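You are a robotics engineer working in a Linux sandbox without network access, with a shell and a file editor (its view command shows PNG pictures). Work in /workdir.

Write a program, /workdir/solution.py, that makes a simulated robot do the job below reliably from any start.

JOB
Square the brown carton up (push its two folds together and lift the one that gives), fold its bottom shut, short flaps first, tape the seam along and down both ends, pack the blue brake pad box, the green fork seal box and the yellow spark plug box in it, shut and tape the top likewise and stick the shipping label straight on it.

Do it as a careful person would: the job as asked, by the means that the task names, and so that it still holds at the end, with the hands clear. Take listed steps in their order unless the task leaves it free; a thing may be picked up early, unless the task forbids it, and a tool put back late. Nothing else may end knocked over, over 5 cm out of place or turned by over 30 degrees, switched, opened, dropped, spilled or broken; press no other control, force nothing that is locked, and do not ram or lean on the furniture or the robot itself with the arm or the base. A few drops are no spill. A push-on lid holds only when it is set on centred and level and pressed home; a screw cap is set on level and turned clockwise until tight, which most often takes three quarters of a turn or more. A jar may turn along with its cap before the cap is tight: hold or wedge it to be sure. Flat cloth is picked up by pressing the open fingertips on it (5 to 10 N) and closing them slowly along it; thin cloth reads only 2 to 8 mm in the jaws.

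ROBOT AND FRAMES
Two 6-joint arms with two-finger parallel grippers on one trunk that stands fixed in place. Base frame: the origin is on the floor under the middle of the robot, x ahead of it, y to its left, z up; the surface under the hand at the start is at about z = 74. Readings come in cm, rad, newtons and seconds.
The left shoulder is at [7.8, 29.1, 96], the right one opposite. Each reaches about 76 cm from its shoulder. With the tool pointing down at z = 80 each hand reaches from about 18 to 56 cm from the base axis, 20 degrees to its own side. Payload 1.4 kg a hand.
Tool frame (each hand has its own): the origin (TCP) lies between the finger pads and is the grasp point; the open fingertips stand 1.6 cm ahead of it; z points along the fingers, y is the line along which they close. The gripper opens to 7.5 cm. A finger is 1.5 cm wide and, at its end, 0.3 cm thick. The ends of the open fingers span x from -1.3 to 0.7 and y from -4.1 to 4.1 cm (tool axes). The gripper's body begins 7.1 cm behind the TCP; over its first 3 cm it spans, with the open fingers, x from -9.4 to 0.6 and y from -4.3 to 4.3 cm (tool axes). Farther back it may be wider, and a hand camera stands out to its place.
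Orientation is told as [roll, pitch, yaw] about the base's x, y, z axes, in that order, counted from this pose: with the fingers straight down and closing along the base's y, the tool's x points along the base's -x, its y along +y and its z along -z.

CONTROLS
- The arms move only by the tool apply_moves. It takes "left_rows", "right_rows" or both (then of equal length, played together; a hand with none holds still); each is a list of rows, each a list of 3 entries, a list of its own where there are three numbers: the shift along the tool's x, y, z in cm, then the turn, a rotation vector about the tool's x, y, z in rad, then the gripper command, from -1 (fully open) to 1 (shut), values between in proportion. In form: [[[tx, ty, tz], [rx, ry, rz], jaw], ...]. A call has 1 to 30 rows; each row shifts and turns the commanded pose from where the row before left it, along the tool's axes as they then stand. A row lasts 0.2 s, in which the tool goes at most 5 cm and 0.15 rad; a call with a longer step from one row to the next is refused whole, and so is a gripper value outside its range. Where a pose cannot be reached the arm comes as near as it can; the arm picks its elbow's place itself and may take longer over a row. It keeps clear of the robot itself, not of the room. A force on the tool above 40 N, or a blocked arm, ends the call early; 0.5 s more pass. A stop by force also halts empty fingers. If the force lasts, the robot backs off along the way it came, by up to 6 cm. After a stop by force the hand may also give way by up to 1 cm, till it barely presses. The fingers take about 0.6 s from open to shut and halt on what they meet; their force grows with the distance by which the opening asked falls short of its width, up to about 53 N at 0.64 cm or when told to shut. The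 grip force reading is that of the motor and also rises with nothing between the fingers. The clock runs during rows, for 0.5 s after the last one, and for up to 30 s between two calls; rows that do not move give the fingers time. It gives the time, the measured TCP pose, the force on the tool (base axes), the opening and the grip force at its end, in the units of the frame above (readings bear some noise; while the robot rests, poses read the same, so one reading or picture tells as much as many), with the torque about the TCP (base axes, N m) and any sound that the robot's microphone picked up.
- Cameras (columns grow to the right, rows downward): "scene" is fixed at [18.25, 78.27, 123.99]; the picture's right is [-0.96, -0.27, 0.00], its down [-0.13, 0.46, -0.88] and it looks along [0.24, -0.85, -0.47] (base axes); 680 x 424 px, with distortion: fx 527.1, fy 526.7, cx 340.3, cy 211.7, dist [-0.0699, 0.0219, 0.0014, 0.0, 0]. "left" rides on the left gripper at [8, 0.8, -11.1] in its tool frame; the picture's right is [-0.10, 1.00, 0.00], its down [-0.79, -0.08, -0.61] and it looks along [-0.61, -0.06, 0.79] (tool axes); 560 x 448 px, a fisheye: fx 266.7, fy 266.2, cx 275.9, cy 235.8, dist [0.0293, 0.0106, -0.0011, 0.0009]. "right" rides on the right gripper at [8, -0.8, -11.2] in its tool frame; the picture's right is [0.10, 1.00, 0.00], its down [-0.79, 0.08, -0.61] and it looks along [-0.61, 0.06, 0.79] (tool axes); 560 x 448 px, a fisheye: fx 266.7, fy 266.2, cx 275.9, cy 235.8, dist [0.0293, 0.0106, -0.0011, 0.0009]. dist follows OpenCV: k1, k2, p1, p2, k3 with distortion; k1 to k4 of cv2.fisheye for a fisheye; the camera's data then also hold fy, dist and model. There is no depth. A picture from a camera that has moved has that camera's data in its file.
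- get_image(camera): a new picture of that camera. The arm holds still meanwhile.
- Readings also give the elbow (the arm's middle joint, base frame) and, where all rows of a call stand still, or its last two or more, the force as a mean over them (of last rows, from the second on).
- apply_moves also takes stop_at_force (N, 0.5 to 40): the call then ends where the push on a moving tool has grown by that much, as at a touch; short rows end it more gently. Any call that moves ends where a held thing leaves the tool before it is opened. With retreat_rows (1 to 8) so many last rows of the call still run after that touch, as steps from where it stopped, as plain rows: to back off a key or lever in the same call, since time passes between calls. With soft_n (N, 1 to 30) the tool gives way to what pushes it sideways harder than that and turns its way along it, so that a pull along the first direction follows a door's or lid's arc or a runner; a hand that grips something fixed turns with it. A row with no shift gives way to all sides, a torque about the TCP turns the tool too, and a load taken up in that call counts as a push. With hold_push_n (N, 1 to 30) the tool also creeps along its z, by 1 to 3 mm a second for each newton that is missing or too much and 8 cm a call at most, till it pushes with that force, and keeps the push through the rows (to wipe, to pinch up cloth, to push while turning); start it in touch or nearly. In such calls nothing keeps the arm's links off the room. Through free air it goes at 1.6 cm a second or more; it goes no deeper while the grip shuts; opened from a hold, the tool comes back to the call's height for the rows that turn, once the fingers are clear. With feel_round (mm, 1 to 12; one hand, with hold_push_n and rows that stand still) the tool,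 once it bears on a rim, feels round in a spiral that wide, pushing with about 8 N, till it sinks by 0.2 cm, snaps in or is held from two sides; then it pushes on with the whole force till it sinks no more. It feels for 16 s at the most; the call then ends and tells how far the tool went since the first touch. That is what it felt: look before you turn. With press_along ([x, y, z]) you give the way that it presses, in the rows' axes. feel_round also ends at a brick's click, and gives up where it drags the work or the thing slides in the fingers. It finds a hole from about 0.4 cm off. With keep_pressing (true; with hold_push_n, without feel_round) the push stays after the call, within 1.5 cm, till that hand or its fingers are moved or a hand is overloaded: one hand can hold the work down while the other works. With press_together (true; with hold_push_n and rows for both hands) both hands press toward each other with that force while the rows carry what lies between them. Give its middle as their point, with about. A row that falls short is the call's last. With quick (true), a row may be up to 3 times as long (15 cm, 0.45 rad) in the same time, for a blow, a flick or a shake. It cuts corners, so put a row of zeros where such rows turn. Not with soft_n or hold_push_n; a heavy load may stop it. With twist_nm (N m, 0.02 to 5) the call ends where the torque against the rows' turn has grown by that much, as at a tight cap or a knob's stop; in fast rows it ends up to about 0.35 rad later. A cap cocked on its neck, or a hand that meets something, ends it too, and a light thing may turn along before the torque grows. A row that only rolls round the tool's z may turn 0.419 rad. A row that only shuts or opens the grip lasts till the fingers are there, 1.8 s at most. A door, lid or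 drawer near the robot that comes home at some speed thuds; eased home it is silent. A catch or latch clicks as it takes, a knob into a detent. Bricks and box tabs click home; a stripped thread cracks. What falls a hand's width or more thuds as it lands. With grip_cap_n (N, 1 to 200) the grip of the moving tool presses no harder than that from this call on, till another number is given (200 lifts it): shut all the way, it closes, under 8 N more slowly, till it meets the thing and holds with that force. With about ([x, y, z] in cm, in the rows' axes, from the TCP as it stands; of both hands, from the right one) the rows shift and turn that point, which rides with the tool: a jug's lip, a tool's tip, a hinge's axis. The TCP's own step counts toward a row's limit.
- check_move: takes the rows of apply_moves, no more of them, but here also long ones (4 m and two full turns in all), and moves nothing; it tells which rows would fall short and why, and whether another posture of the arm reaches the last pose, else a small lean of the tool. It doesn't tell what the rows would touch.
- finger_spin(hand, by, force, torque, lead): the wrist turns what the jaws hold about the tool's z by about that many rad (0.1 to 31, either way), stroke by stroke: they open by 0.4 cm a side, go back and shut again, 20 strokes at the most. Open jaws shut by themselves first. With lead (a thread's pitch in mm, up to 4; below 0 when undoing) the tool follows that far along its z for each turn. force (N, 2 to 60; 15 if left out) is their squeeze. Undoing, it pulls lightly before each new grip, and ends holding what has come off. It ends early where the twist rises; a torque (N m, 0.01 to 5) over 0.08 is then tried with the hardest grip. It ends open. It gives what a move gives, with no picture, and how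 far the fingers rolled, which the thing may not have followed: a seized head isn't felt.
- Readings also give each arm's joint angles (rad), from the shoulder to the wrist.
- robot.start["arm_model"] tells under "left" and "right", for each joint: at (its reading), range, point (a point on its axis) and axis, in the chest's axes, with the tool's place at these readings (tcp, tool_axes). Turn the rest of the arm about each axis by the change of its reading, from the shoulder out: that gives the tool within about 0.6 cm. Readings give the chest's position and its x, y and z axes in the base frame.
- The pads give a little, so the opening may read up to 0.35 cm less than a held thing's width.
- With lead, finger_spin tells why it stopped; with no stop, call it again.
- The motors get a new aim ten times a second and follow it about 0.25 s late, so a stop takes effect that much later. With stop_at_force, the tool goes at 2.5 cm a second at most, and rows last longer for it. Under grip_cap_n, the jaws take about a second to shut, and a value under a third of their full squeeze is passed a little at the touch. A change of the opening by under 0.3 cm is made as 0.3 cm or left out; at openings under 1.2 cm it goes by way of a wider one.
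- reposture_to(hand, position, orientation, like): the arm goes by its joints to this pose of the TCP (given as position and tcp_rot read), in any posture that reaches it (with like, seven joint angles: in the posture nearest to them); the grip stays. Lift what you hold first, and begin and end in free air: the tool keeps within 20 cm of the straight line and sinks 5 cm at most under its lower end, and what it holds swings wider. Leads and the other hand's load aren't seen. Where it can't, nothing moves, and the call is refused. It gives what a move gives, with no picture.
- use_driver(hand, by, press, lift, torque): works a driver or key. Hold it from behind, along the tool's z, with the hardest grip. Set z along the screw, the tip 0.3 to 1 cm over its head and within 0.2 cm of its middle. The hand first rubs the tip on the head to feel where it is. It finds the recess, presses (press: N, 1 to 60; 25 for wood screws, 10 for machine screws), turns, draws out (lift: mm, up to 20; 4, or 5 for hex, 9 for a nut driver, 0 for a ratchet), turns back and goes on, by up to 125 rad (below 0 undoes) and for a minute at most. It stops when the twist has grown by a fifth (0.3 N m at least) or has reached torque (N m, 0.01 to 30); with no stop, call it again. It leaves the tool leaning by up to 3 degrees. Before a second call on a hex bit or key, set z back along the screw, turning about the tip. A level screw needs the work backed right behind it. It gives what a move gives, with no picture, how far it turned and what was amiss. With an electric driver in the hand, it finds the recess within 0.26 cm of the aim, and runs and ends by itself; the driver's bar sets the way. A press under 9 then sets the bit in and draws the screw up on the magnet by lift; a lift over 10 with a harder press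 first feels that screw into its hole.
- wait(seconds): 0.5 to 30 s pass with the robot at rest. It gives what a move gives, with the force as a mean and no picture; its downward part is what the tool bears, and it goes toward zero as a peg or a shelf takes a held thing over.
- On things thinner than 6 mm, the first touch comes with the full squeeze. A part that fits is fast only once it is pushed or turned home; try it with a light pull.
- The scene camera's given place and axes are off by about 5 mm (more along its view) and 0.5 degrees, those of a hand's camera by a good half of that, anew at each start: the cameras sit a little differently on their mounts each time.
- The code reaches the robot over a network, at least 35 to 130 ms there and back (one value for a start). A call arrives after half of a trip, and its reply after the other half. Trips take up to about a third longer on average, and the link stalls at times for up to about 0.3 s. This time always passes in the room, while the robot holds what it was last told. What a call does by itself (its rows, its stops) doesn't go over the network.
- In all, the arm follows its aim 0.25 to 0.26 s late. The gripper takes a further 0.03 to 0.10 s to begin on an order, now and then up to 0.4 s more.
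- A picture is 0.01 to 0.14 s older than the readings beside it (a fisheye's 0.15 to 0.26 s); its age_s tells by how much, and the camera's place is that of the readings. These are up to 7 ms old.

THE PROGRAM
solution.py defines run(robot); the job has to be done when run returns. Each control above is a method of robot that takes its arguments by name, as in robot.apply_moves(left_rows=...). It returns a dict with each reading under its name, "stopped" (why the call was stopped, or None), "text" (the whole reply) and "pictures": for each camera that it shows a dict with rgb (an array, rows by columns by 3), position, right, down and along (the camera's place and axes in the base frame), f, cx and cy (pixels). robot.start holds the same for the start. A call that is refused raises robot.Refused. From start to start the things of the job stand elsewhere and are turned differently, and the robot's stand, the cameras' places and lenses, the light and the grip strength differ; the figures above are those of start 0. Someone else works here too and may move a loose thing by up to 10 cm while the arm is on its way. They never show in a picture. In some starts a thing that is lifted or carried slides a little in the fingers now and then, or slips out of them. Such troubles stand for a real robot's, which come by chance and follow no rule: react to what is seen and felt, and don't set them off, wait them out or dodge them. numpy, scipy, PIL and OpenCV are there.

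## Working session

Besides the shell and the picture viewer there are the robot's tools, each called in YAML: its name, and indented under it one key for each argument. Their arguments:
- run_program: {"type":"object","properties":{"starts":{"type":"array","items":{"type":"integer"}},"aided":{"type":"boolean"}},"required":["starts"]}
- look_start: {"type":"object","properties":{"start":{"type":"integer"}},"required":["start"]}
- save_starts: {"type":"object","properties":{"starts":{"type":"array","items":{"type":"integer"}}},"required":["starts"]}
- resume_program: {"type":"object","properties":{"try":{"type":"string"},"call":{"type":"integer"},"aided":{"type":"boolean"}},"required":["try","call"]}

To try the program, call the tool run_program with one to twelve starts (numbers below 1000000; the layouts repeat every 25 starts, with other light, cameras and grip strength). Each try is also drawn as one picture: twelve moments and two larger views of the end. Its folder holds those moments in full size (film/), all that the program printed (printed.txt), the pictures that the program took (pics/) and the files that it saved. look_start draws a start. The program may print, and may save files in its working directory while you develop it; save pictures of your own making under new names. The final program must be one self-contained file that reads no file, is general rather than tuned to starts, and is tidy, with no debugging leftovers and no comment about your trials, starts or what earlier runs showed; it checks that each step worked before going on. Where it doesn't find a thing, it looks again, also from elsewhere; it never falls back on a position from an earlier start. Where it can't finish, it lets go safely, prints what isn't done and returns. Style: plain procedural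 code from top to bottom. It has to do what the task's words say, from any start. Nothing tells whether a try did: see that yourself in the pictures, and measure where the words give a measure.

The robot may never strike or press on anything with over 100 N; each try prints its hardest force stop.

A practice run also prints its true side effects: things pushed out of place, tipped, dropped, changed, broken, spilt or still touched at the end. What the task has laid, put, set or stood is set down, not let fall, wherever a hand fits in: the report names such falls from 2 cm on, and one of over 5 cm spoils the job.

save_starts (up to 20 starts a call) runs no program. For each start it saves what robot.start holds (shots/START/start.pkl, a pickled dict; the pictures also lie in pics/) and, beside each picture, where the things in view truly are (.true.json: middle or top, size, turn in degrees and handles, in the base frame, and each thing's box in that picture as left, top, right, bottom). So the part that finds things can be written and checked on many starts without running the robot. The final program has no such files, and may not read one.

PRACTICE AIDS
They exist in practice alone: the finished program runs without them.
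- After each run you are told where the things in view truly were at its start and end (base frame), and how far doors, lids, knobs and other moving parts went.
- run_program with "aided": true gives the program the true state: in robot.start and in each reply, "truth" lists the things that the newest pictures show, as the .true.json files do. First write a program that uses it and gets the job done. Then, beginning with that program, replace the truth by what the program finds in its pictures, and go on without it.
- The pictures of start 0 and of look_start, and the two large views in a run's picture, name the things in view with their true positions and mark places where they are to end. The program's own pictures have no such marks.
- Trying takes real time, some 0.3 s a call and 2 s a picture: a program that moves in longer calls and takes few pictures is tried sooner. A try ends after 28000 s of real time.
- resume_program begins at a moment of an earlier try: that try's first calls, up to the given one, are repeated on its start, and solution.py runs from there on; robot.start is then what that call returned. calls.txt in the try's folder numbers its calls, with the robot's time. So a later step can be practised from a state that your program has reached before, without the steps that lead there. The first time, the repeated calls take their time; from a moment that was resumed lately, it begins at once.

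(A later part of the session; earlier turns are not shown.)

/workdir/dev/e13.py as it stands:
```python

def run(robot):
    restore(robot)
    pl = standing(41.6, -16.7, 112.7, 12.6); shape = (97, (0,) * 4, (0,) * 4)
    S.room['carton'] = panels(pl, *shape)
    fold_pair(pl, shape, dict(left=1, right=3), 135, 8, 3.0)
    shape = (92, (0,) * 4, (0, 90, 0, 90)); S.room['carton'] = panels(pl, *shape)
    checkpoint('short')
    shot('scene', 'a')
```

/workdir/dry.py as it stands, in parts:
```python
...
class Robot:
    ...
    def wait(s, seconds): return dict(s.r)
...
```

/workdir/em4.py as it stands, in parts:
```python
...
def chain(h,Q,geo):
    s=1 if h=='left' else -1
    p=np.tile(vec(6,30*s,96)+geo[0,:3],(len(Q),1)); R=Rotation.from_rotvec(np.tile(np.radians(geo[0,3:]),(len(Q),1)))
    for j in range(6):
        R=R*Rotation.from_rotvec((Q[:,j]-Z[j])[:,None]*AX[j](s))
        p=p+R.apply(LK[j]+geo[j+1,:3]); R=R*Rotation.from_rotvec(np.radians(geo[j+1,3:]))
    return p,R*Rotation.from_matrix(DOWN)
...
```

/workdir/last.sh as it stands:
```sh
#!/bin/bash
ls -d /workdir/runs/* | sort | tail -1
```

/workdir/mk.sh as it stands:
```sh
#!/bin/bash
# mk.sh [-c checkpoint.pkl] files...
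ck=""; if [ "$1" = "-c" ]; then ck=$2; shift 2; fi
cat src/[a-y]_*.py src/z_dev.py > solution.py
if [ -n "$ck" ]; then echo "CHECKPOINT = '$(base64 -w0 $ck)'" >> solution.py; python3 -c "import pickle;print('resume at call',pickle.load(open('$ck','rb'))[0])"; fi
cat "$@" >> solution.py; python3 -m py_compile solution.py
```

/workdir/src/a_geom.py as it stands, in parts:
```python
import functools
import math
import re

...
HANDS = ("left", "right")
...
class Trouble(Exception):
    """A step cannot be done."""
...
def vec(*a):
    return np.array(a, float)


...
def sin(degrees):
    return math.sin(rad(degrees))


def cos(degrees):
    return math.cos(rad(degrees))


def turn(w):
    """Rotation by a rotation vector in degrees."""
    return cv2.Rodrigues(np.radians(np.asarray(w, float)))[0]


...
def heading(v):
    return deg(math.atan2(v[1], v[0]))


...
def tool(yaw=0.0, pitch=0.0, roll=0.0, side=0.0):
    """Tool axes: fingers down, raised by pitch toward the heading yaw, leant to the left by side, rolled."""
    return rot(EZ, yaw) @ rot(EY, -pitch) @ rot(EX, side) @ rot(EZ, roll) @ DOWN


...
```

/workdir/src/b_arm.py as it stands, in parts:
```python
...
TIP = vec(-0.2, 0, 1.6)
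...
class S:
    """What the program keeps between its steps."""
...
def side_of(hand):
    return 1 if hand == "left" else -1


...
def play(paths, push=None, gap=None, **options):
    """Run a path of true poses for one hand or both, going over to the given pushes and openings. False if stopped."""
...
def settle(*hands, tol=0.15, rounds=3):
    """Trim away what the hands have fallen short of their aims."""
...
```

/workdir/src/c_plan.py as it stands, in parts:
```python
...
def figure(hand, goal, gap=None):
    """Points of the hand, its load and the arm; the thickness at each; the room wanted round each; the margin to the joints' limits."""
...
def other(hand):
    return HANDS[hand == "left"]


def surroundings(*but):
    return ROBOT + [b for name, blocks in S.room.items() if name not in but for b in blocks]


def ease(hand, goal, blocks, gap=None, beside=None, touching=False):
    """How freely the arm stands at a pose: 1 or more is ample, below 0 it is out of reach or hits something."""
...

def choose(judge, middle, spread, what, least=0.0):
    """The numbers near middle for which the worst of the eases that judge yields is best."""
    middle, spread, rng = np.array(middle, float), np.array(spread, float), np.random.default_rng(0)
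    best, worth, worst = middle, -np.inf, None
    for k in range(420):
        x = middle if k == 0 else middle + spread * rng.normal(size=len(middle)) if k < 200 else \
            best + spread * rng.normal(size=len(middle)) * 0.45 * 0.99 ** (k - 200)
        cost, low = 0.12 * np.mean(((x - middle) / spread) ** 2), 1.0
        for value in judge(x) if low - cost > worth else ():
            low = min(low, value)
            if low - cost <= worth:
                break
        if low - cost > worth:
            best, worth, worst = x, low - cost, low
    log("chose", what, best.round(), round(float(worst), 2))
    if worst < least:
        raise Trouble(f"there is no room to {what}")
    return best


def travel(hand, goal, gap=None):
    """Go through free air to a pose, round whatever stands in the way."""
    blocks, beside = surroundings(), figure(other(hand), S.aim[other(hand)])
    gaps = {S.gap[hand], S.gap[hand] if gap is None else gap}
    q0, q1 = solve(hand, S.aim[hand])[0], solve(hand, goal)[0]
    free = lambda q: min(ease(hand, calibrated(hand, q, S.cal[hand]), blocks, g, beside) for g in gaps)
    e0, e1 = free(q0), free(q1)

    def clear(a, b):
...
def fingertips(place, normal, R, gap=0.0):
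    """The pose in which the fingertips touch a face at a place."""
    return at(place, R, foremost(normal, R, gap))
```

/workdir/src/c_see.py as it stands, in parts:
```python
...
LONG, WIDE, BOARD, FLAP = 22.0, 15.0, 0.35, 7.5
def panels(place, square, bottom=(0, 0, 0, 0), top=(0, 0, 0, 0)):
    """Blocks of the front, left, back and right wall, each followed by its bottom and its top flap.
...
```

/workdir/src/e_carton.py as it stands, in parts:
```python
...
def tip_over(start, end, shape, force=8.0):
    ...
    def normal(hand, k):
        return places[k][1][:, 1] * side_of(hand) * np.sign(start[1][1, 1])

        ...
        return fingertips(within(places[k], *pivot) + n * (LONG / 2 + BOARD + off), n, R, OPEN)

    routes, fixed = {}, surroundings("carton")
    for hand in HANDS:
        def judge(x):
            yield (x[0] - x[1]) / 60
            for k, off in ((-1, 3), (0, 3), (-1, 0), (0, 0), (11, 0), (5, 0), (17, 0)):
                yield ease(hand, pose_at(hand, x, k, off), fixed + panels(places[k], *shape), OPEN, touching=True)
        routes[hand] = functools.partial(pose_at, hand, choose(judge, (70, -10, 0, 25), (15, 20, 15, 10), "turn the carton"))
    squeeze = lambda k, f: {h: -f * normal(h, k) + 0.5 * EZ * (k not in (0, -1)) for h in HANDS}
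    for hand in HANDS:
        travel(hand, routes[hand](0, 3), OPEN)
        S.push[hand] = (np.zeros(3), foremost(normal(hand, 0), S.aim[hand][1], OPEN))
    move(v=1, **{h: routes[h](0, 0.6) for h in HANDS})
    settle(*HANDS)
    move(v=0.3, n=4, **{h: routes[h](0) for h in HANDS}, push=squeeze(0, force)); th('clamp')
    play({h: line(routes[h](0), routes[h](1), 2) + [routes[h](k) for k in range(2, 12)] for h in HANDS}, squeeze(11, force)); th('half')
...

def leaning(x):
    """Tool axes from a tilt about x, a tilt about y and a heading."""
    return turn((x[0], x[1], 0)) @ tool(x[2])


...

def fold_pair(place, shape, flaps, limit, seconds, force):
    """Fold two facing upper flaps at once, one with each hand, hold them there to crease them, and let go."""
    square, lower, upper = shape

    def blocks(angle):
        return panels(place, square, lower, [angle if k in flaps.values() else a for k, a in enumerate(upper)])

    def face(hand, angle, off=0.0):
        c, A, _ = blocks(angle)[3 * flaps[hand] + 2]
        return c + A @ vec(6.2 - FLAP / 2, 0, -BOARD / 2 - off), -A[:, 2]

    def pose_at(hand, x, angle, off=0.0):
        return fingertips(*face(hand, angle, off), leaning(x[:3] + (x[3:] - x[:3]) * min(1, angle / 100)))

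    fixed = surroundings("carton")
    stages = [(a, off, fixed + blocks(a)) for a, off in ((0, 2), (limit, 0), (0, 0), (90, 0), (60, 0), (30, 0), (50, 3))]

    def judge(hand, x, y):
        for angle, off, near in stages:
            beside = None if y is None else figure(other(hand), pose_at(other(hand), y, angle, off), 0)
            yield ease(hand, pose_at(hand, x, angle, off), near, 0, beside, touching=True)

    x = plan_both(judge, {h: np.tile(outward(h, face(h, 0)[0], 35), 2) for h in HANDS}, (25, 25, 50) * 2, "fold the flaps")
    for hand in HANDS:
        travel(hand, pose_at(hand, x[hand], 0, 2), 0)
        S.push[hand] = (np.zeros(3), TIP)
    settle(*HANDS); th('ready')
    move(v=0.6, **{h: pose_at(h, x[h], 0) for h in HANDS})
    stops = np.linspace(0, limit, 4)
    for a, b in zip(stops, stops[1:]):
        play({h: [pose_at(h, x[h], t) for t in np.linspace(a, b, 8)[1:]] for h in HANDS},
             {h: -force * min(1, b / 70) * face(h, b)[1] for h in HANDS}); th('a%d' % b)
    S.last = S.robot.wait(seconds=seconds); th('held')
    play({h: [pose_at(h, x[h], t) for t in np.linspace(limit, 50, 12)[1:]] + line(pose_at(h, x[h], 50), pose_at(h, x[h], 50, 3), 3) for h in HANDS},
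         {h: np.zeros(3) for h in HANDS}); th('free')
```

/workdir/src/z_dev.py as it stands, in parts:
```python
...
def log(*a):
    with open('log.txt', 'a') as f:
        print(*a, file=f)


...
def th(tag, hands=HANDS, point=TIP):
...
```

```bash
cd /workdir; python3 - <<'E'
s=open('src/c_plan.py').read()
i,j=s.index('def choose('),s.index('def travel(')
s=s[:i]+'''def choose(judge, middle, spread, tries=400, dear=0.1):
    """The numbers near middle for which the worst of the eases that judge yields is best, and that ease."""
    middle, spread, rng = np.array(middle, float), np.array(spread, float), np.random.default_rng(0)
    best, worth, worst = middle, -np.inf, None
    for k in range(tries):
        noise = spread * rng.normal(size=middle.shape) * (k > 0)
        x = middle + noise if k < tries / 3 else best + noise * 0.08 ** (k / tries) * (rng.random(middle.shape) < 0.6)
        cost, low = dear * np.mean(((x - middle) / spread) ** 2), 1.0
        for value in judge(x) if low - cost > worth else ():
            low = min(low, value)
            if low - cost <= worth:
                break
        if low - cost > worth:
            best, worth, worst = x, low - cost, low
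    return best, worst


def plan(what, pose_at, keys, blocks_at, seeds, spread, gap=None, least=-0.2):
    """Plan how one hand or both go through pose_at(hand, numbers, t), with numbers chosen at the keys of t, the first key first.
    The search begins at each hand's seeds. Gives route(hand, t)."""
    hands, spread, blocks_at = list(seeds), np.array(spread, float), functools.lru_cache(None)(blocks_at)
    idle = figure(other(hands[0]), S.aim[other(hands[0])]) if len(hands) == 1 else None

    def judge(xs, t, who=hands):
        goals = [pose_at(h, x, t) for h, x in zip(who, xs)]
        for i, hand in enumerate(who):
            yield ease(hand, goals[i], blocks_at(t), gap, figure(who[0], goals[0], gap) if i else idle, touching=True)

    pools = [[choose(lambda x: judge([x], keys[0], [h]), seed, spread, 200)[0] for seed in seeds[h]] for h in hands]
    best = (-np.inf,)
    for first in sorted(itertools.product(*pools), key=lambda xs: -min(1, *judge(xs, keys[0])))[:4]:
        found, low = {}, 1.0
        for t in keys:
            near = min(found, key=lambda k: abs(k - t), default=t)
            start = found.get(near, np.array(first))
            found[t], value = choose(lambda xs: itertools.chain(judge(xs, t), judge((xs + start) / 2, (t + near) / 2)), start, spread / 2, 300)
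            low = min(low, value)
        best = max(best, (low, found), key=lambda b: b[0])
        if low > 0.7:
            break
    low, found = best
    log("plan", what, round(float(low), 2), *[f"{t:.0f}:{found[t].round().astype(int).tolist()}" for t in sorted(found)])
    if low < least:
        raise Trouble(f"there is no room to {what}")
    ts = sorted(found)
    return lambda hand, t: pose_at(hand, vec(*(np.interp(t, ts, c) for c in np.array([found[k][hands.index(hand)] for k in ts]).T)), t)


def leaning(x):
    """Tool axes from a tilt about x, a tilt about y and a heading."""
    return turn((x[0], x[1], 0)) @ tool(x[2])


def outward(hand, place, pitch, *more, spins=(0, 90, -90)):
    """Seeds for leaning that point a hand away from its shoulder."""
    yaw = heading(place - (6, 30 * side_of(hand), 0))
    return [vec(pitch * sin(yaw), -pitch * cos(yaw), yaw + spin, *more) for spin in spins]


'''+s[j:]
open('src/c_plan.py','w').write(s)
s=open('src/a_geom.py').read()
s=s.replace("import functools\n","import functools\nimport itertools\n")
open('src/a_geom.py','w').write(s)
s=open('src/e_carton.py').read()
s=s.replace('''        routes[hand] = functools.partial(pose_at, hand, choose(judge, (70, -10, 0, 25), (15, 20, 15, 10), "turn the carton"))''','''        routes[hand] = functools.partial(pose_at, hand, choose(judge, (70, -10, 0, 25), (15, 20, 15, 10))[0])''')
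i=s.index('def leaning(')
s=s[:i]+'''def fold_pair(place, shape, flaps, limit, seconds, force):
    """Fold two facing upper flaps at once, one with each hand, hold them there to crease them, and let go."""
    square, lower, upper = shape

    def blocks(angle):
        return panels(place, square, lower, [angle if k in flaps.values() else a for k, a in enumerate(upper)])

    def face(hand, angle, aside=0.0):
        c, A, _ = blocks(angle)[3 * flaps[hand] + 2]
        return c + A @ vec(6.2 - FLAP / 2, aside, -BOARD / 2), -A[:, 2]

    def pose_at(hand, x, angle):
        return fingertips(*face(hand, angle, np.clip(x[3], -4.5, 4.5) * np.clip((angle - 45) / 45, 0, 1)), leaning(x))

    fixed = surroundings("carton")
    route = plan("fold the flaps", pose_at, (limit, 0.7 * limit, 0.35 * limit, -18), lambda a: fixed + blocks(max(a, 0)),
                 {h: outward(h, place[0], 25, 0) for h in HANDS}, (20, 20, 35, 2), 0)
    for hand in HANDS:
        travel(hand, route(hand, -18), 0)
        S.push[hand] = (np.zeros(3), TIP)
    settle(*HANDS); th('ready')
    stops = np.linspace(-18, limit, 4)
    for a, b in zip(stops, stops[1:]):
        play({h: [route(h, t) for t in np.linspace(a, b, 11)[1:]] for h in HANDS},
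             {h: -force * min(1, b / 70) * face(h, b)[1] for h in HANDS}); th('a%d' % b)
    S.last = S.robot.wait(seconds=seconds); th('held')
    play({h: [route(h, t) for t in np.linspace(limit, limit - 100, 16)[1:]] for h in HANDS}, {h: np.zeros(3) for h in HANDS}); th('free')
'''
open('src/e_carton.py','w').write(s)
E
./mk.sh -c ck_stand_1.pkl dev/e13.py; time python3 dry.py 1; grep plan /tmp/dry/log.txt
```

```text
resume at call 105
1 dry ok 6 calls 19 s
plan fold the flaps 0.86 -18:[[-29, -8, -69, 0], [33, -13, 22, -2]] 47:[[-29, -8, -70, 0], [33, -12, 23, -2]] 94:[[-28, -6, -70, 0], [33, -12, 23, -2]] 135:[[-25, 2, -69, 1], [24, -8, 14, -3]]
real	0m2.885s
user	0m3.020s
sys	0m0.044s
```

resume_program:
  try: "041_start1"
  call: 105
  aided: true

```text
start 1: the program ran to its end; ended at 256 s after 11 calls; force stops 0; side effects: pc carton front bottom is still touched; picture: runs/042_start1/film.png
truly, at the start (base frame, cm): brown carton middle [48.0, -12.0, 74.2], turned -90.0 degrees; blue brake pad box middle [46.6, 25.2, 75.8], turned -9.0 degrees; brown carton inside top [43.5, -12.0, 81.8], turned -90.0 degrees; green fork seal box middle [43.9, 10.5, 75.7], turned -10.0 degrees; yellow spark plug box middle [45.8, 17.7, 75.7], turned -8.0 degrees; shipping label middle [59.9, 13.0, 81.5], turned -90.0 degrees; brown carton left bottom flap middle [39.5, -8.5, 74.8], turned to 0.0 degrees (shut 90.0, open 0.0); brown carton front bottom flap middle [39.1, -12.0, 74.2], turned to 0.0 degrees (shut 90.0, open 0.0); brown carton left wall middle [48.0, -8.5, 74.8], turned to 2.0 degrees (shut 90.0, open 0.0); brown carton back bottom flap middle [39.1, -27.0, 75.1], turned to 0.0 degrees (shut 90.0, open 0.0); brown carton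 right bottom flap middle [39.5, -30.5, 74.4], turned to -0.0 degrees (shut 90.0, open 0.0); brown carton back wall middle [48.0, -27.0, 75.1], turned to 178.0 degrees (shut 90.0, open 0.0); brown carton left top flap middle [56.5, -8.5, 74.8], turned to 0.0 degrees (shut 90.0, open 0.0); brown carton front top flap middle [56.9, -12.0, 74.2], turned to 0.0 degrees (shut 90.0, open 0.0); brown carton right wall middle [48.0, -30.5, 74.4], turned to 2.0 degrees (shut 90.0, open 0.0); brown carton back top flap middle [56.9, -27.0, 75.1], turned to 0.0 degrees (shut 90.0, open 0.0)
truly, at the end (base frame, cm): brown carton middle [41.7, -24.5, 88.1], turned 10.0 degrees; blue brake pad box middle [46.6, 25.2, 75.8], turned -9.0 degrees; brown carton inside top [40.4, -16.4, 91.4], turned 10.0 degrees; green fork seal box middle [43.9, 10.5, 75.7], turned -10.0 degrees; yellow spark plug box middle [45.8, 17.7, 75.7], turned -8.0 degrees; shipping label middle [59.9, 13.0, 81.5], turned -90.0 degrees; brown carton front bottom flap middle [41.5, -23.3, 96.9], turned to 0.5 degrees (shut 90.0, open 0.0); brown carton left bottom flap middle [34.8, -18.7, 95.7], turned to 0.8 degrees (shut 90.0, open 0.0); brown carton back bottom flap middle [49.9, -10.7, 95.4], turned to 0.7 degrees (shut 90.0, open 0.0); brown carton right bottom flap middle [56.7, -15.3, 95.7], turned to 0.9 degrees (shut 90.0, open 0.0); brown carton left wall middle [34.9, -19.9, 87.3], turned to 46.1 degrees (shut 90.0, open 0.0); brown carton back wall middle [50.1, -11.8, 86.6], turned to 133.9 degrees (shut 90.0, open 0.0); brown carton right wall middle [56.9, -16.4, 87.3], turned to 46.1 degrees (shut 90.0, open 0.0); brown carton front top flap middle [41.9, -25.7, 79.3], turned to 0.1 degrees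 (shut 90.0, open 0.0); brown carton left top flap middle [35.2, -21.0, 78.9], turned to 0.8 degrees (shut 90.0, open 0.0); brown carton right top flap middle [57.1, -17.6, 78.9], turned to -0.0 degrees (shut 90.0, open 0.0)
truly, parts that move: brown carton left bottom flap turns from 90 (shut) to 0 (open) degrees: 0 at the start, 0 to 10.2 on the way, 0.8 at the end; brown carton front bottom flap turns from 90 (shut) to 0 (open) degrees: 0 at the start, -7 to 1.3 on the way, 0.5 at the end; brown carton left wall turns from 90 (shut) to 0 (open) degrees: 2 at the start, 2 to 87.8 on the way, 46.1 at the end; brown carton back bottom flap turns from 90 (shut) to 0 (open) degrees: 0 at the start, -5.3 to 0.7 on the way, 0.7 at the end; brown carton right bottom flap turns from 90 (shut) to 0 (open) degrees: -0 at the start, -0 to 8.9 on the way, 0.9 at the end; brown carton back wall turns from 90 (shut) to 0 (open) degrees: 178 at the start, 92.2 to 178 on the way, 133.9 at the end; brown carton left top flap turns from 90 (shut) to 0 (open) degrees: 0 at the start, 0 to 1.3 on the way, 0.8 at the end; brown carton front top flap turns from 90 (shut) to 0 (open) degrees: 0 at the start, -1.2 to 1.1 on the way, 0.1 at the end
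```

```bash
cd /workdir; d=$(./last.sh); cat $d/log.txt | cut -c1-200; ls $d/film
```

```text
plan fold the flaps 0.86 -18:[[-29, -8, -69, 0], [33, -13, 22, -2]] 47:[[-29, -8, -70, 0], [33, -12, 23, -2]] 94:[[-28, -6, -70, 0], [33, -12, 23, -2]] 135:[[-25, 2, -69, 1], [24, -8, 14, -3]]
ready  #110 [34.4, -18.3, 86.6] -67.0 90 fb=1 ft=1 lt=1 lw=83 L[36.6 -3.6 96.8] e[0.  0.1 0.1] F[-3  3 -1] g0.0 R[ 46.2 -29.5  97.1] e[ 0.  -0.1  0.3] F[ 2  0 -1] g0.0
a33    #111 [31.2, -18.3, 86.6] -42.0 90 bb=-3 fb=-4 lb=10 rb=9 lt=1 lw=56 L[37.3 -8.2 95.9] e[-0.7  0.7 -0.3] F[-6  6 -1] g0.0 R[ 46.2 -24.   97. ] e[ 0.5 -0.1  0.3] F[ 4 -3  1] g0.0
a84    #112 [34.1, -15.9, 86.6] -27.0 90 bb=-5 fb=-7 lb=8 rb=2 bt=-2 ft=-1 lw=19 L[ 38.6 -13.1  95.1] e[-0.5 -0.1  2.6] F[-3  4 10] g0.0 R[ 43.1 -21.6  91.9] e[ 0.1 -0.3 -0.6] F[ 4 -3  0] g0.0
a135   #113 [34.9, -17.9, 86.6] -15.0 90 fb=-1 lb=2 rb=1 lt=1 lw=14 L[ 37.1 -12.7  90.1] e[-0.3 -0.9  2.7] F[-1  0 12] g0.0 R[ 42.3 -22.8  87.6] e[0.3 0.4 0.4] F[-3  0  6] g0.0
held   #114 [34.9, -17.9, 86.6] -15.0 90 fb=-1 lb=2 rb=1 lt=1 lw=14 L[ 37.  -12.6  90. ] e[-0.4 -0.8  2.7] F[-1  0 12] g0.0 R[ 42.4 -22.8  87.6] e[0.3 0.3 0.4] F[-4  1  5] g0.0
free   #115 [41.7, -24.5, 88.1] 10.0 98 bb=1 lb=1 rb=1 lt=1 lw=46 L[37.6 -8.7 95.9] e[-0.4  0.3 -0.1] F[ 2 -2  2] g0.0 R[ 45.6 -23.4  96.6] e[-0.   0.4 -0. ] F[-4  1 -2] g0.0
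checkpoint short call 115
00_182s.png
01_192s.png
02_192s.png
03_202s.png
04_216s.png
05_228s.png
06_228s.png
07_241s.png
08_256s.png
09_256s.png
10_256s.png
11_256s.png
```

```bash
cd /workdir && ls && wc -l src/*.py dev/*.py && cat mk.sh && cat src/a_geom.py src/b_arm.py
```

```text
L.py
__pycache__
ba.py
ba2.py
ck_a70_1.pkl
ck_a90_1.pkl
ck_cal_1.pkl
ck_gun_1.pkl
ck_sq_1.pkl
ck_stand_1.pkl
ck_tape_1.pkl
ck_wall_1.pkl
crop.py
cs.py
dev
dry.py
em.py
em2.py
em3.py
em4.py
fast.py
g1.py
last.sh
lay.py
mk.sh
mont.py
ov.py
pics
plot.py
pnp.py
r1.py
r2.py
r3.py
r4.py
r5.py
r6.py
r7.py
r8.py
runs
shots
solution.py
src
start0
t1.py
t2.py
t3.py
t4.py
t5.py
t6.py
t7.py
t8.py
t_cal.py
v
  113 src/a_geom.py
  254 src/b_arm.py
  162 src/c_plan.py
  222 src/c_see.py
   91 src/d_cal.py
   81 src/e_carton.py
   62 src/z_dev.py
   15 dev/e1.py
   19 dev/e10.py
   12 dev/e11.py
   11 dev/e12.py
    9 dev/e13.py
   46 dev/e2.py
   36 dev/e3.py
   31 dev/e4.py
   23 dev/e5.py
   38 dev/e6.py
   23 dev/e7.py
   43 dev/e8.py
   23 dev/e9.py
   18 dev/g.py
  344 dev/lib.py
   89 dev/model.py
    6 dev/room1.py
   39 dev/sq.py
   12 dev/th.py
 1822 total
#!/bin/bash
# mk.sh [-c checkpoint.pkl] files...
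ck=""; if [ "$1" = "-c" ]; then ck=$2; shift 2; fi
cat src/[a-y]_*.py src/z_dev.py > solution.py
if [ -n "$ck" ]; then echo "CHECKPOINT = '$(base64 -w0 $ck)'" >> solution.py; python3 -c "import pickle;print('resume at call',pickle.load(open('$ck','rb'))[0])"; fi
cat "$@" >> solution.py; python3 -m py_compile solution.py
import functools
import itertools
import math
import re

import cv2
import numpy as np
from scipy.spatial.distance import cdist
from scipy.spatial.transform import Rotation

HANDS = ("left", "right")
EX, EY, EZ = np.eye(3)
DOWN = np.diag([-1.0, 1.0, -1.0])
rad, deg, norm = math.radians, math.degrees, np.linalg.norm


class Trouble(Exception):
    """A step cannot be done."""


# ---------------------------------------------------------------- geometry
# Lengths are in cm, angles in degrees (joints: radians). A pose is (point, axes);
# a block is (middle, axes, half sizes).

def vec(*a):
    return np.array(a, float)


def unit(v):
    return np.asarray(v, float) / norm(v, axis=-1, keepdims=True)


def sin(degrees):
    return math.sin(rad(degrees))


def cos(degrees):
    return math.cos(rad(degrees))


def turn(w):
    """Rotation by a rotation vector in degrees."""
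    return cv2.Rodrigues(np.radians(np.asarray(w, float)))[0]


def rot(axis, degrees):
    return turn(unit(axis) * degrees)


def turn_of(R):
    return np.degrees(Rotation.from_matrix(R).as_rotvec())


def heading(v):
    return deg(math.atan2(v[1], v[0]))


def wrap(angle, period=360.0):
    return (angle + period / 2) % period - period / 2


def tool(yaw=0.0, pitch=0.0, roll=0.0, side=0.0):
    """Tool axes: fingers down, raised by pitch toward the heading yaw, leant to the left by side, rolled."""
    return rot(EZ, yaw) @ rot(EY, -pitch) @ rot(EX, side) @ rot(EZ, roll) @ DOWN


def at(place, R, point):
    """The pose that puts a point, given in the tool's axes, at a place."""
    return np.asarray(place, float) - R @ np.asarray(point, float), R


def between(a, b, t):
    return a[0] + (b[0] - a[0]) * t, a[1] @ turn(turn_of(a[1].T @ b[1]) * t)


def line(a, b, n):
    return [between(a, b, i / n) for i in range(1, n + 1)]


def steps(a, b, cm, degrees):
    return max(1, math.ceil(max(norm(b[0] - a[0]) / cm, norm(turn_of(a[1].T @ b[1])) / degrees)))


def depth(origin, dirs, blocks):
    """Distance along each ray to the nearest block (inf where there is none)."""
    best = np.full(len(dirs), np.inf)
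    for c, A, s in blocks:
        o, d = (origin - c) @ A, dirs @ A + 1e-12
        t0, t1 = (-s - o) / d, (s - o) / d
        near, far = np.minimum(t0, t1).max(1), np.maximum(t0, t1).min(1)
        best = np.where((near < far) & (near > 0), np.minimum(best, near), best)
    return best


def clearance(points, blocks):
    """Distance from each point to the nearest block (below 0: inside)."""
    c, A, s = (np.array(part) for part in zip(*blocks))
    d = np.abs((points - c[:, None]) @ A) - s[:, None]
    return (np.sqrt((np.maximum(d, 0) ** 2).sum(2)) + np.minimum(d.max(2), 0)).min(0)


def within(frame, *point):
    return frame[0] + frame[1] @ vec(*point)


def shifted(goal, by):
    return goal[0] + by, goal[1]


def block(x, y, z):
    """The upright block between these bounds."""
    bounds = np.array([x, y, z], float)
    return bounds.mean(1), np.eye(3), (bounds[:, 1] - bounds[:, 0]) / 2


# ---------------------------------------------------------------- the arms

LIMITS = np.array([[-2.583, 3.019], [-1.536, 2.059], [0.035, 3.054], [-1.536, 1.536], [0.035, 3.107], [-2.059, 2.059]])
UPPER, FORE, CRANK = 26.4, math.hypot(24.5, 6.0), math.atan2(6.0, 24.5)
STIFFNESS = vec(80, 80, 80, 10, 10, 10)                     # of the motors, N m per rad
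FLEX = np.radians([0.05, 0.045, 0.08, 0.32, 0.6, 0.5])      # behind the motors, rad per N m
BACKLASH = np.radians([0.16, 0.08, 0.04, 0.03, 0.08, 0.09])
SAG = np.radians([0, -0.1, -0.2, 0, 0, 0])
TIP = vec(-0.2, 0, 1.6)
OPEN = 7.5


class S:
    """What the program keeps between its steps."""
    robot = last = None
    cal = {}    # per camera: errors of the arm's base (6), its joints (6) and the camera's mount (6)
    cmd = {}    # pose last commanded, as the motors count it
    aim = {}    # true pose last wanted
    lag = {}    # side of each joint's friction band, -1 to 1
    trim = {}   # joint offsets that make up for what is left of the sag
    push = {}   # force that the hand is to exert, and where (tool axes)
    load = {}   # weight that the hand carries, and where (tool axes)
    gap = {}    # opening last asked for
    held = {}   # points of what the hand carries (tool axes)
    room = {}   # blocks of each thing to keep clear of
    white = {}  # tint of the bench in each camera


def side_of(hand):
    return 1 if hand == "left" else -1


def fk(hand, q):
    """Tool pose as the motors count it, and the six joints' points and axes."""
    s = side_of(hand)
    p, R, points, axes = vec(6, 30 * s, 96), np.eye(3), [], []
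    for axis, angle, link in zip((-s * EZ, EY, EY, EY, s * EX, s * EZ), np.degrees(q) - (0, 0, 90, 90, 90, 0),
                                 ((2, 0, 0), (0, 0, UPPER), (24.5, 0, 6), (0, 0, -7.4), (0, 0, 0), (-4.4, 0, -16.63))):
        points.append(p)
        axes.append(R @ axis)
        R = R @ turn(axis * angle)
        p = p + R @ link
    return p, R @ DOWN, np.array(points), np.array(axes)


def ik(hand, p, R):
    """Joint angles for a pose as the motors count it, and their margin to the limits (below 0: out of reach)."""
    s = side_of(hand)
    w = p - R @ vec(4.4, 0, 16.63) - vec(6, 30 * s, 96)
    yaw = math.atan2(w[1], w[0])
    M = rot(EZ, -deg(yaw)) @ R @ DOWN
    pitch, side, roll = math.atan2(M[0, 2], M[2, 2]), -math.asin(np.clip(M[1, 2], -1, 1)), math.atan2(M[1, 0], M[1, 1])
    r, h = math.hypot(w[0], w[1]) - 2 + 7.4 * math.sin(pitch), w[2] + 7.4 * math.cos(pitch)
    d = math.hypot(r, h)
    bend = math.acos(np.clip((d * d - UPPER**2 - FORE**2) / (2 * UPPER * FORE), -1, 1))
    lift = math.atan2(r, h) - math.atan2(FORE * math.sin(bend), UPPER + FORE * math.cos(bend))
    q = vec(-s * yaw, lift, bend + CRANK, pitch - lift - bend - CRANK + math.pi, math.pi / 2 + s * side, s * roll)
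    return q, min(np.min(q - LIMITS[:, 0]), np.min(LIMITS[:, 1] - q), (UPPER + FORE - d) / 10)


def torques(hand, q, force, point):
    """Joint torques (N m) of a force at a point of the tool."""
    p, R, points, axes = fk(hand, q)
    return (np.cross(p + R @ point - points, force) * axes).sum(1) / 100


def weight(hand, q):
    """Joint torques (N m) of the arm's own weight."""
    p, R, points, axes = fk(hand, q)
    masses = [(1.47, points[1:3].mean(0), 2), (0.98, points[2:4].mean(0), 3), (0.47, points[3], 3),
              (0.4, points[4], 4), (0.8, p + R @ vec(-3, 0, -9), 6)]
    return sum((np.cross(c - points, -0.0981 * m * EZ) * axes).sum(1) * (np.arange(6) < n) for m, c, n in masses)


def friction(q):
    """How far each joint trails its aim; it grows with the weight that the joint bears."""
    fore, hand = math.sin(q[1] + q[2] - CRANK), math.sin(q[1] + q[2] + q[3] - math.pi)
    return np.radians([0.38, 0.3 + 0.11 * abs(6.2 * math.sin(q[1]) + 5.2 * fore - 1.1 * hand), 0.8, 0.6 + 0.5 * abs(hand), 0.75, 0.65])


def effort(hand, q, push=None):
    """Joint torques that the hand's push and its load call for."""
    force, point = S.push[hand] if push is None else push
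    return torques(hand, q, force, point) + torques(hand, q, S.load[hand][0] * EZ, S.load[hand][1])


def bent(hand, q):
    """Motor angles plus the give of the parts behind the motors."""
    return q + FLEX * (weight(hand, q) - effort(hand, q)) - BACKLASH * S.lag[hand]


def calibrated(hand, q, cal):
    """True tool pose for joint angles q."""
    p, R = fk(hand, q + np.radians(cal[6:12]))[:2]
    base, tilt = vec(6, 30 * side_of(hand), 96), turn(cal[3:6])
    return base + cal[:3] + tilt @ (p - base), tilt @ R


def solve(hand, goal):
    """Joint angles for a true tool pose, and their margin to the limits."""
    cal = S.cal[hand]
    base, tilt = vec(6, 30 * side_of(hand), 96), turn(cal[3:6])
    q, margin = ik(hand, base + tilt.T @ (goal[0] - cal[:3] - base), tilt.T @ goal[1])
    q = q - np.radians(cal[6:12])
    return q, min(margin, np.min(q - LIMITS[:, 0]), np.min(LIMITS[:, 1] - q))


def reading(hand, reply=None):
    reply = reply or S.last
    return np.array(reply[hand + "_position"], float), Rotation.from_euler("xyz", reply[hand + "_tcp_rot"]).as_matrix() @ DOWN


def joints(hand):
    return bent(hand, ik(hand, *reading(hand))[0])


def pose(hand):
    return calibrated(hand, joints(hand), S.cal[hand])


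def where(hand, point=TIP):
    p, R = pose(hand)
    return p + R @ point


def opening(hand):
    return S.last[hand + "_finger_gap"]


def hand_parts(goal, gap):
    """The hand as convex sets of points: two fingers, the body, the wrist and the camera."""
    def cuts(*rows):
        return np.array([(x, y, z) for z, xs, ys in rows for x in xs for y in ys], float)
    g, w = gap / 2, 5.9 - 0.15 * gap
    finger = cuts((1.6, (-1.0, 0.6), (g, g + 0.3)), (-1, (-2.6, 0.7), (g, g + 0.75)), (-6.6, (-8.0, 0.7), (g, g + 2.6)))
    parts = [finger, finger * (1, -1, 1), cuts((-7.1, (-9.4, 0.6), (-w, w)), (-10.1, (-9.4, 0.6), (-w, w))),
             cuts((-10, (-7.4, -1.4), (-3, 3)), (-19.5, (-7.4, -1.4), (-3, 3))),
             cuts((-9.8, (7.3, 10.5), (-2.3, 2.3)), (-13.5, (-1.4, 10.5), (-2.3, 2.3)))]
    return [goal[0] + part @ goal[1].T for part in parts]


def arm_parts(hand):
    """Upper arm, forearm and wrist link as convex sets of points."""
    points = fk(hand, joints(hand) + np.radians(S.cal[hand][6:12]))[2] + S.cal[hand][:3]
    ball = 4.6 * np.vstack([np.eye(3), -np.eye(3), unit(np.array(np.meshgrid(*[(-1, 1)] * 3)).reshape(3, -1).T)])
    return [np.vstack([points[i] + ball, points[i + 1] + ball]) for i in (1, 2, 3)]


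# ---------------------------------------------------------------- moving

def resync(hand):
    """Take the measured pose as the commanded one, as the robot does when it is blocked."""
    S.lag[hand], S.trim[hand], S.push[hand] = np.zeros(6), np.zeros(6), (np.zeros(3), TIP)
    S.cmd[hand], S.aim[hand] = reading(hand), pose(hand)


def begin(robot):
    S.robot, S.last = robot, robot.start
    S.cal["scene"] = np.zeros(18)
    for hand in HANDS:
        S.cal[hand] = np.r_[0, 0, 0, 0, -1.0, np.zeros(13)]
        S.load[hand], S.held[hand], S.gap[hand] = (0.0, TIP), np.zeros((0, 3)), min(OPEN, opening(hand))
        resync(hand)


def commands(hand, path, push):
    """Commanded poses for a path of true ones: each joint is aimed past its friction, sag and load."""
    before, (f0, point) = solve(hand, S.aim[hand])[0], S.push[hand]
    f1 = f0 if push is None else np.asarray(push, float)
    solved = [solve(hand, goal) for goal in path]
    if min(margin for _, margin in solved) < 0.005:
        log("REACH", hand, min(zip(solved, path), key=lambda s: s[0][1]))
        raise Trouble(f"a place is out of the {hand} hand's reach")
    out = []
    for i, (q, _) in enumerate(solved):
        S.push[hand] = (f0 + (f1 - f0) * (i + 1) / len(path), point)
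        S.lag[hand] = np.clip(S.lag[hand] + (q - before) / rad(0.25), -1, 1)
        S.trim[hand] = S.trim[hand] * np.exp(-np.abs(q - before) / rad(8))
        before = q
        c = 2 * q - bent(hand, q) + S.lag[hand] * friction(q) + SAG + S.trim[hand] + effort(hand, q) / STIFFNESS
        c = np.clip(c, LIMITS[:, 0] + 0.01, LIMITS[:, 1] - 0.01)
        c[2] = max(c[2], CRANK + 0.12)
        out.append(fk(hand, c)[:2])
    S.aim[hand] = path[-1]
    return out


def play(paths, push=None, gap=None, **options):
    """Run a path of true poses for one hand or both, going over to the given pushes and openings. False if stopped."""
    push, gap = push or {}, gap or {}
    n = max(len(path) for path in paths.values())
    aims = {h: (path + [path[-1]] * n)[:n] for h, path in paths.items()}
    gaps = {h: np.linspace(S.gap[h], gap.get(h, S.gap[h]), n + 1)[1:] for h in paths}
    track = {h: [(S.cmd[h], S.aim[h])] for h in paths}
    cmds = {h: commands(h, aims[h], push.get(h)) for h in paths}
    S.gap.update(gap)
    rows = {h: [] for h in paths}
    for i in range(n):
        k = max(steps(S.cmd[h], cmds[h][i], 4.85, 8.3) for h in paths)
        for h in paths:
            for q, Q in line(S.cmd[h], cmds[h][i], k):
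                p, R = S.cmd[h]
                t, w = (R.T @ (q - p)).round(2), np.radians(turn_of(R.T @ Q)).round(3)
                t, w = t * (norm(t) > 0.045), w * (norm(w) > 0.0025)
                rows[h].append([t.tolist(), w.tolist(), float(1 - 2 * gaps[h][i] / OPEN)])
                S.cmd[h] = (p + R @ t, R @ turn(np.degrees(w)))
                track[h].append((S.cmd[h], aims[h][i]))
    for k in range(0, len(rows[h]), 30):
        S.last = S.robot.apply_moves(**{h + "_rows": r[k:k + 30] for h, r in rows.items()}, **options)
        log_reply()
        if S.last["stopped"]:
            found = re.search(r"row (\d+)", S.last["stopped"])
            end = k + (int(found.group(1)) if found else 30)
            for h in paths:
                if "measured one" in S.last["stopped"]:
                    resync(h)
                else:
                    S.cmd[h], S.aim[h] = min(track[h][k:end + 1], key=lambda t: norm(t[0][0] - reading(h)[0]))
            return False
    return True


def move(v=4.0, n=1, push=None, gap=None, options=None, **goals):
    """Go in a straight line, at v cm a row and in at least n rows."""
    n = max(n, *(steps(S.aim[h], goal, v, min(6.5, 2 + 2 * v)) for h, goal in goals.items()))
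    return play({h: line(S.aim[h], goal, n) for h, goal in goals.items()}, push, gap, **(options or {}))


def swing(gap=None, **goals):
    """Go through free air by the joints."""
    ends = {h: (solve(h, S.aim[h])[0], solve(h, goal)[0]) for h, goal in goals.items()}
    n = max(int(np.abs(b - a).max() / 0.085) + 2 for a, b in ends.values())
    return play({h: [calibrated(h, a + (b - a) * i / n, S.cal[h]) for i in range(1, n)] + [goals[h]] * 2
                 for h, (a, b) in ends.items()}, gap=gap)


def stay(*hands, n=3, push=None, gap=None, **options):
    return play({h: [S.aim[h]] * n for h in hands}, push, gap, **options)


def settle(*hands, tol=0.15, rounds=3):
    """Trim away what the hands have fallen short of their aims."""
    for _ in range(rounds):
        todo = [h for h in hands if norm(pose(h)[0] - S.aim[h][0]) > tol or norm(turn_of(pose(h)[1].T @ S.aim[h][1])) > 6 * tol]
        if not todo:
            return
        for h in todo:
            short = solve(h, S.aim[h])[0] - joints(h)
            off = np.abs(short) > np.radians([0.12, 0.12, 0.15, 0.25, 0.25, 0.5])
            S.trim[h] = np.where(off & (S.lag[h] * np.sign(short) > 0.9), S.trim[h] + 0.8 * short, S.trim[h])
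            S.lag[h] = np.where(off, np.sign(short), S.lag[h])
        stay(*todo, n=2)
```

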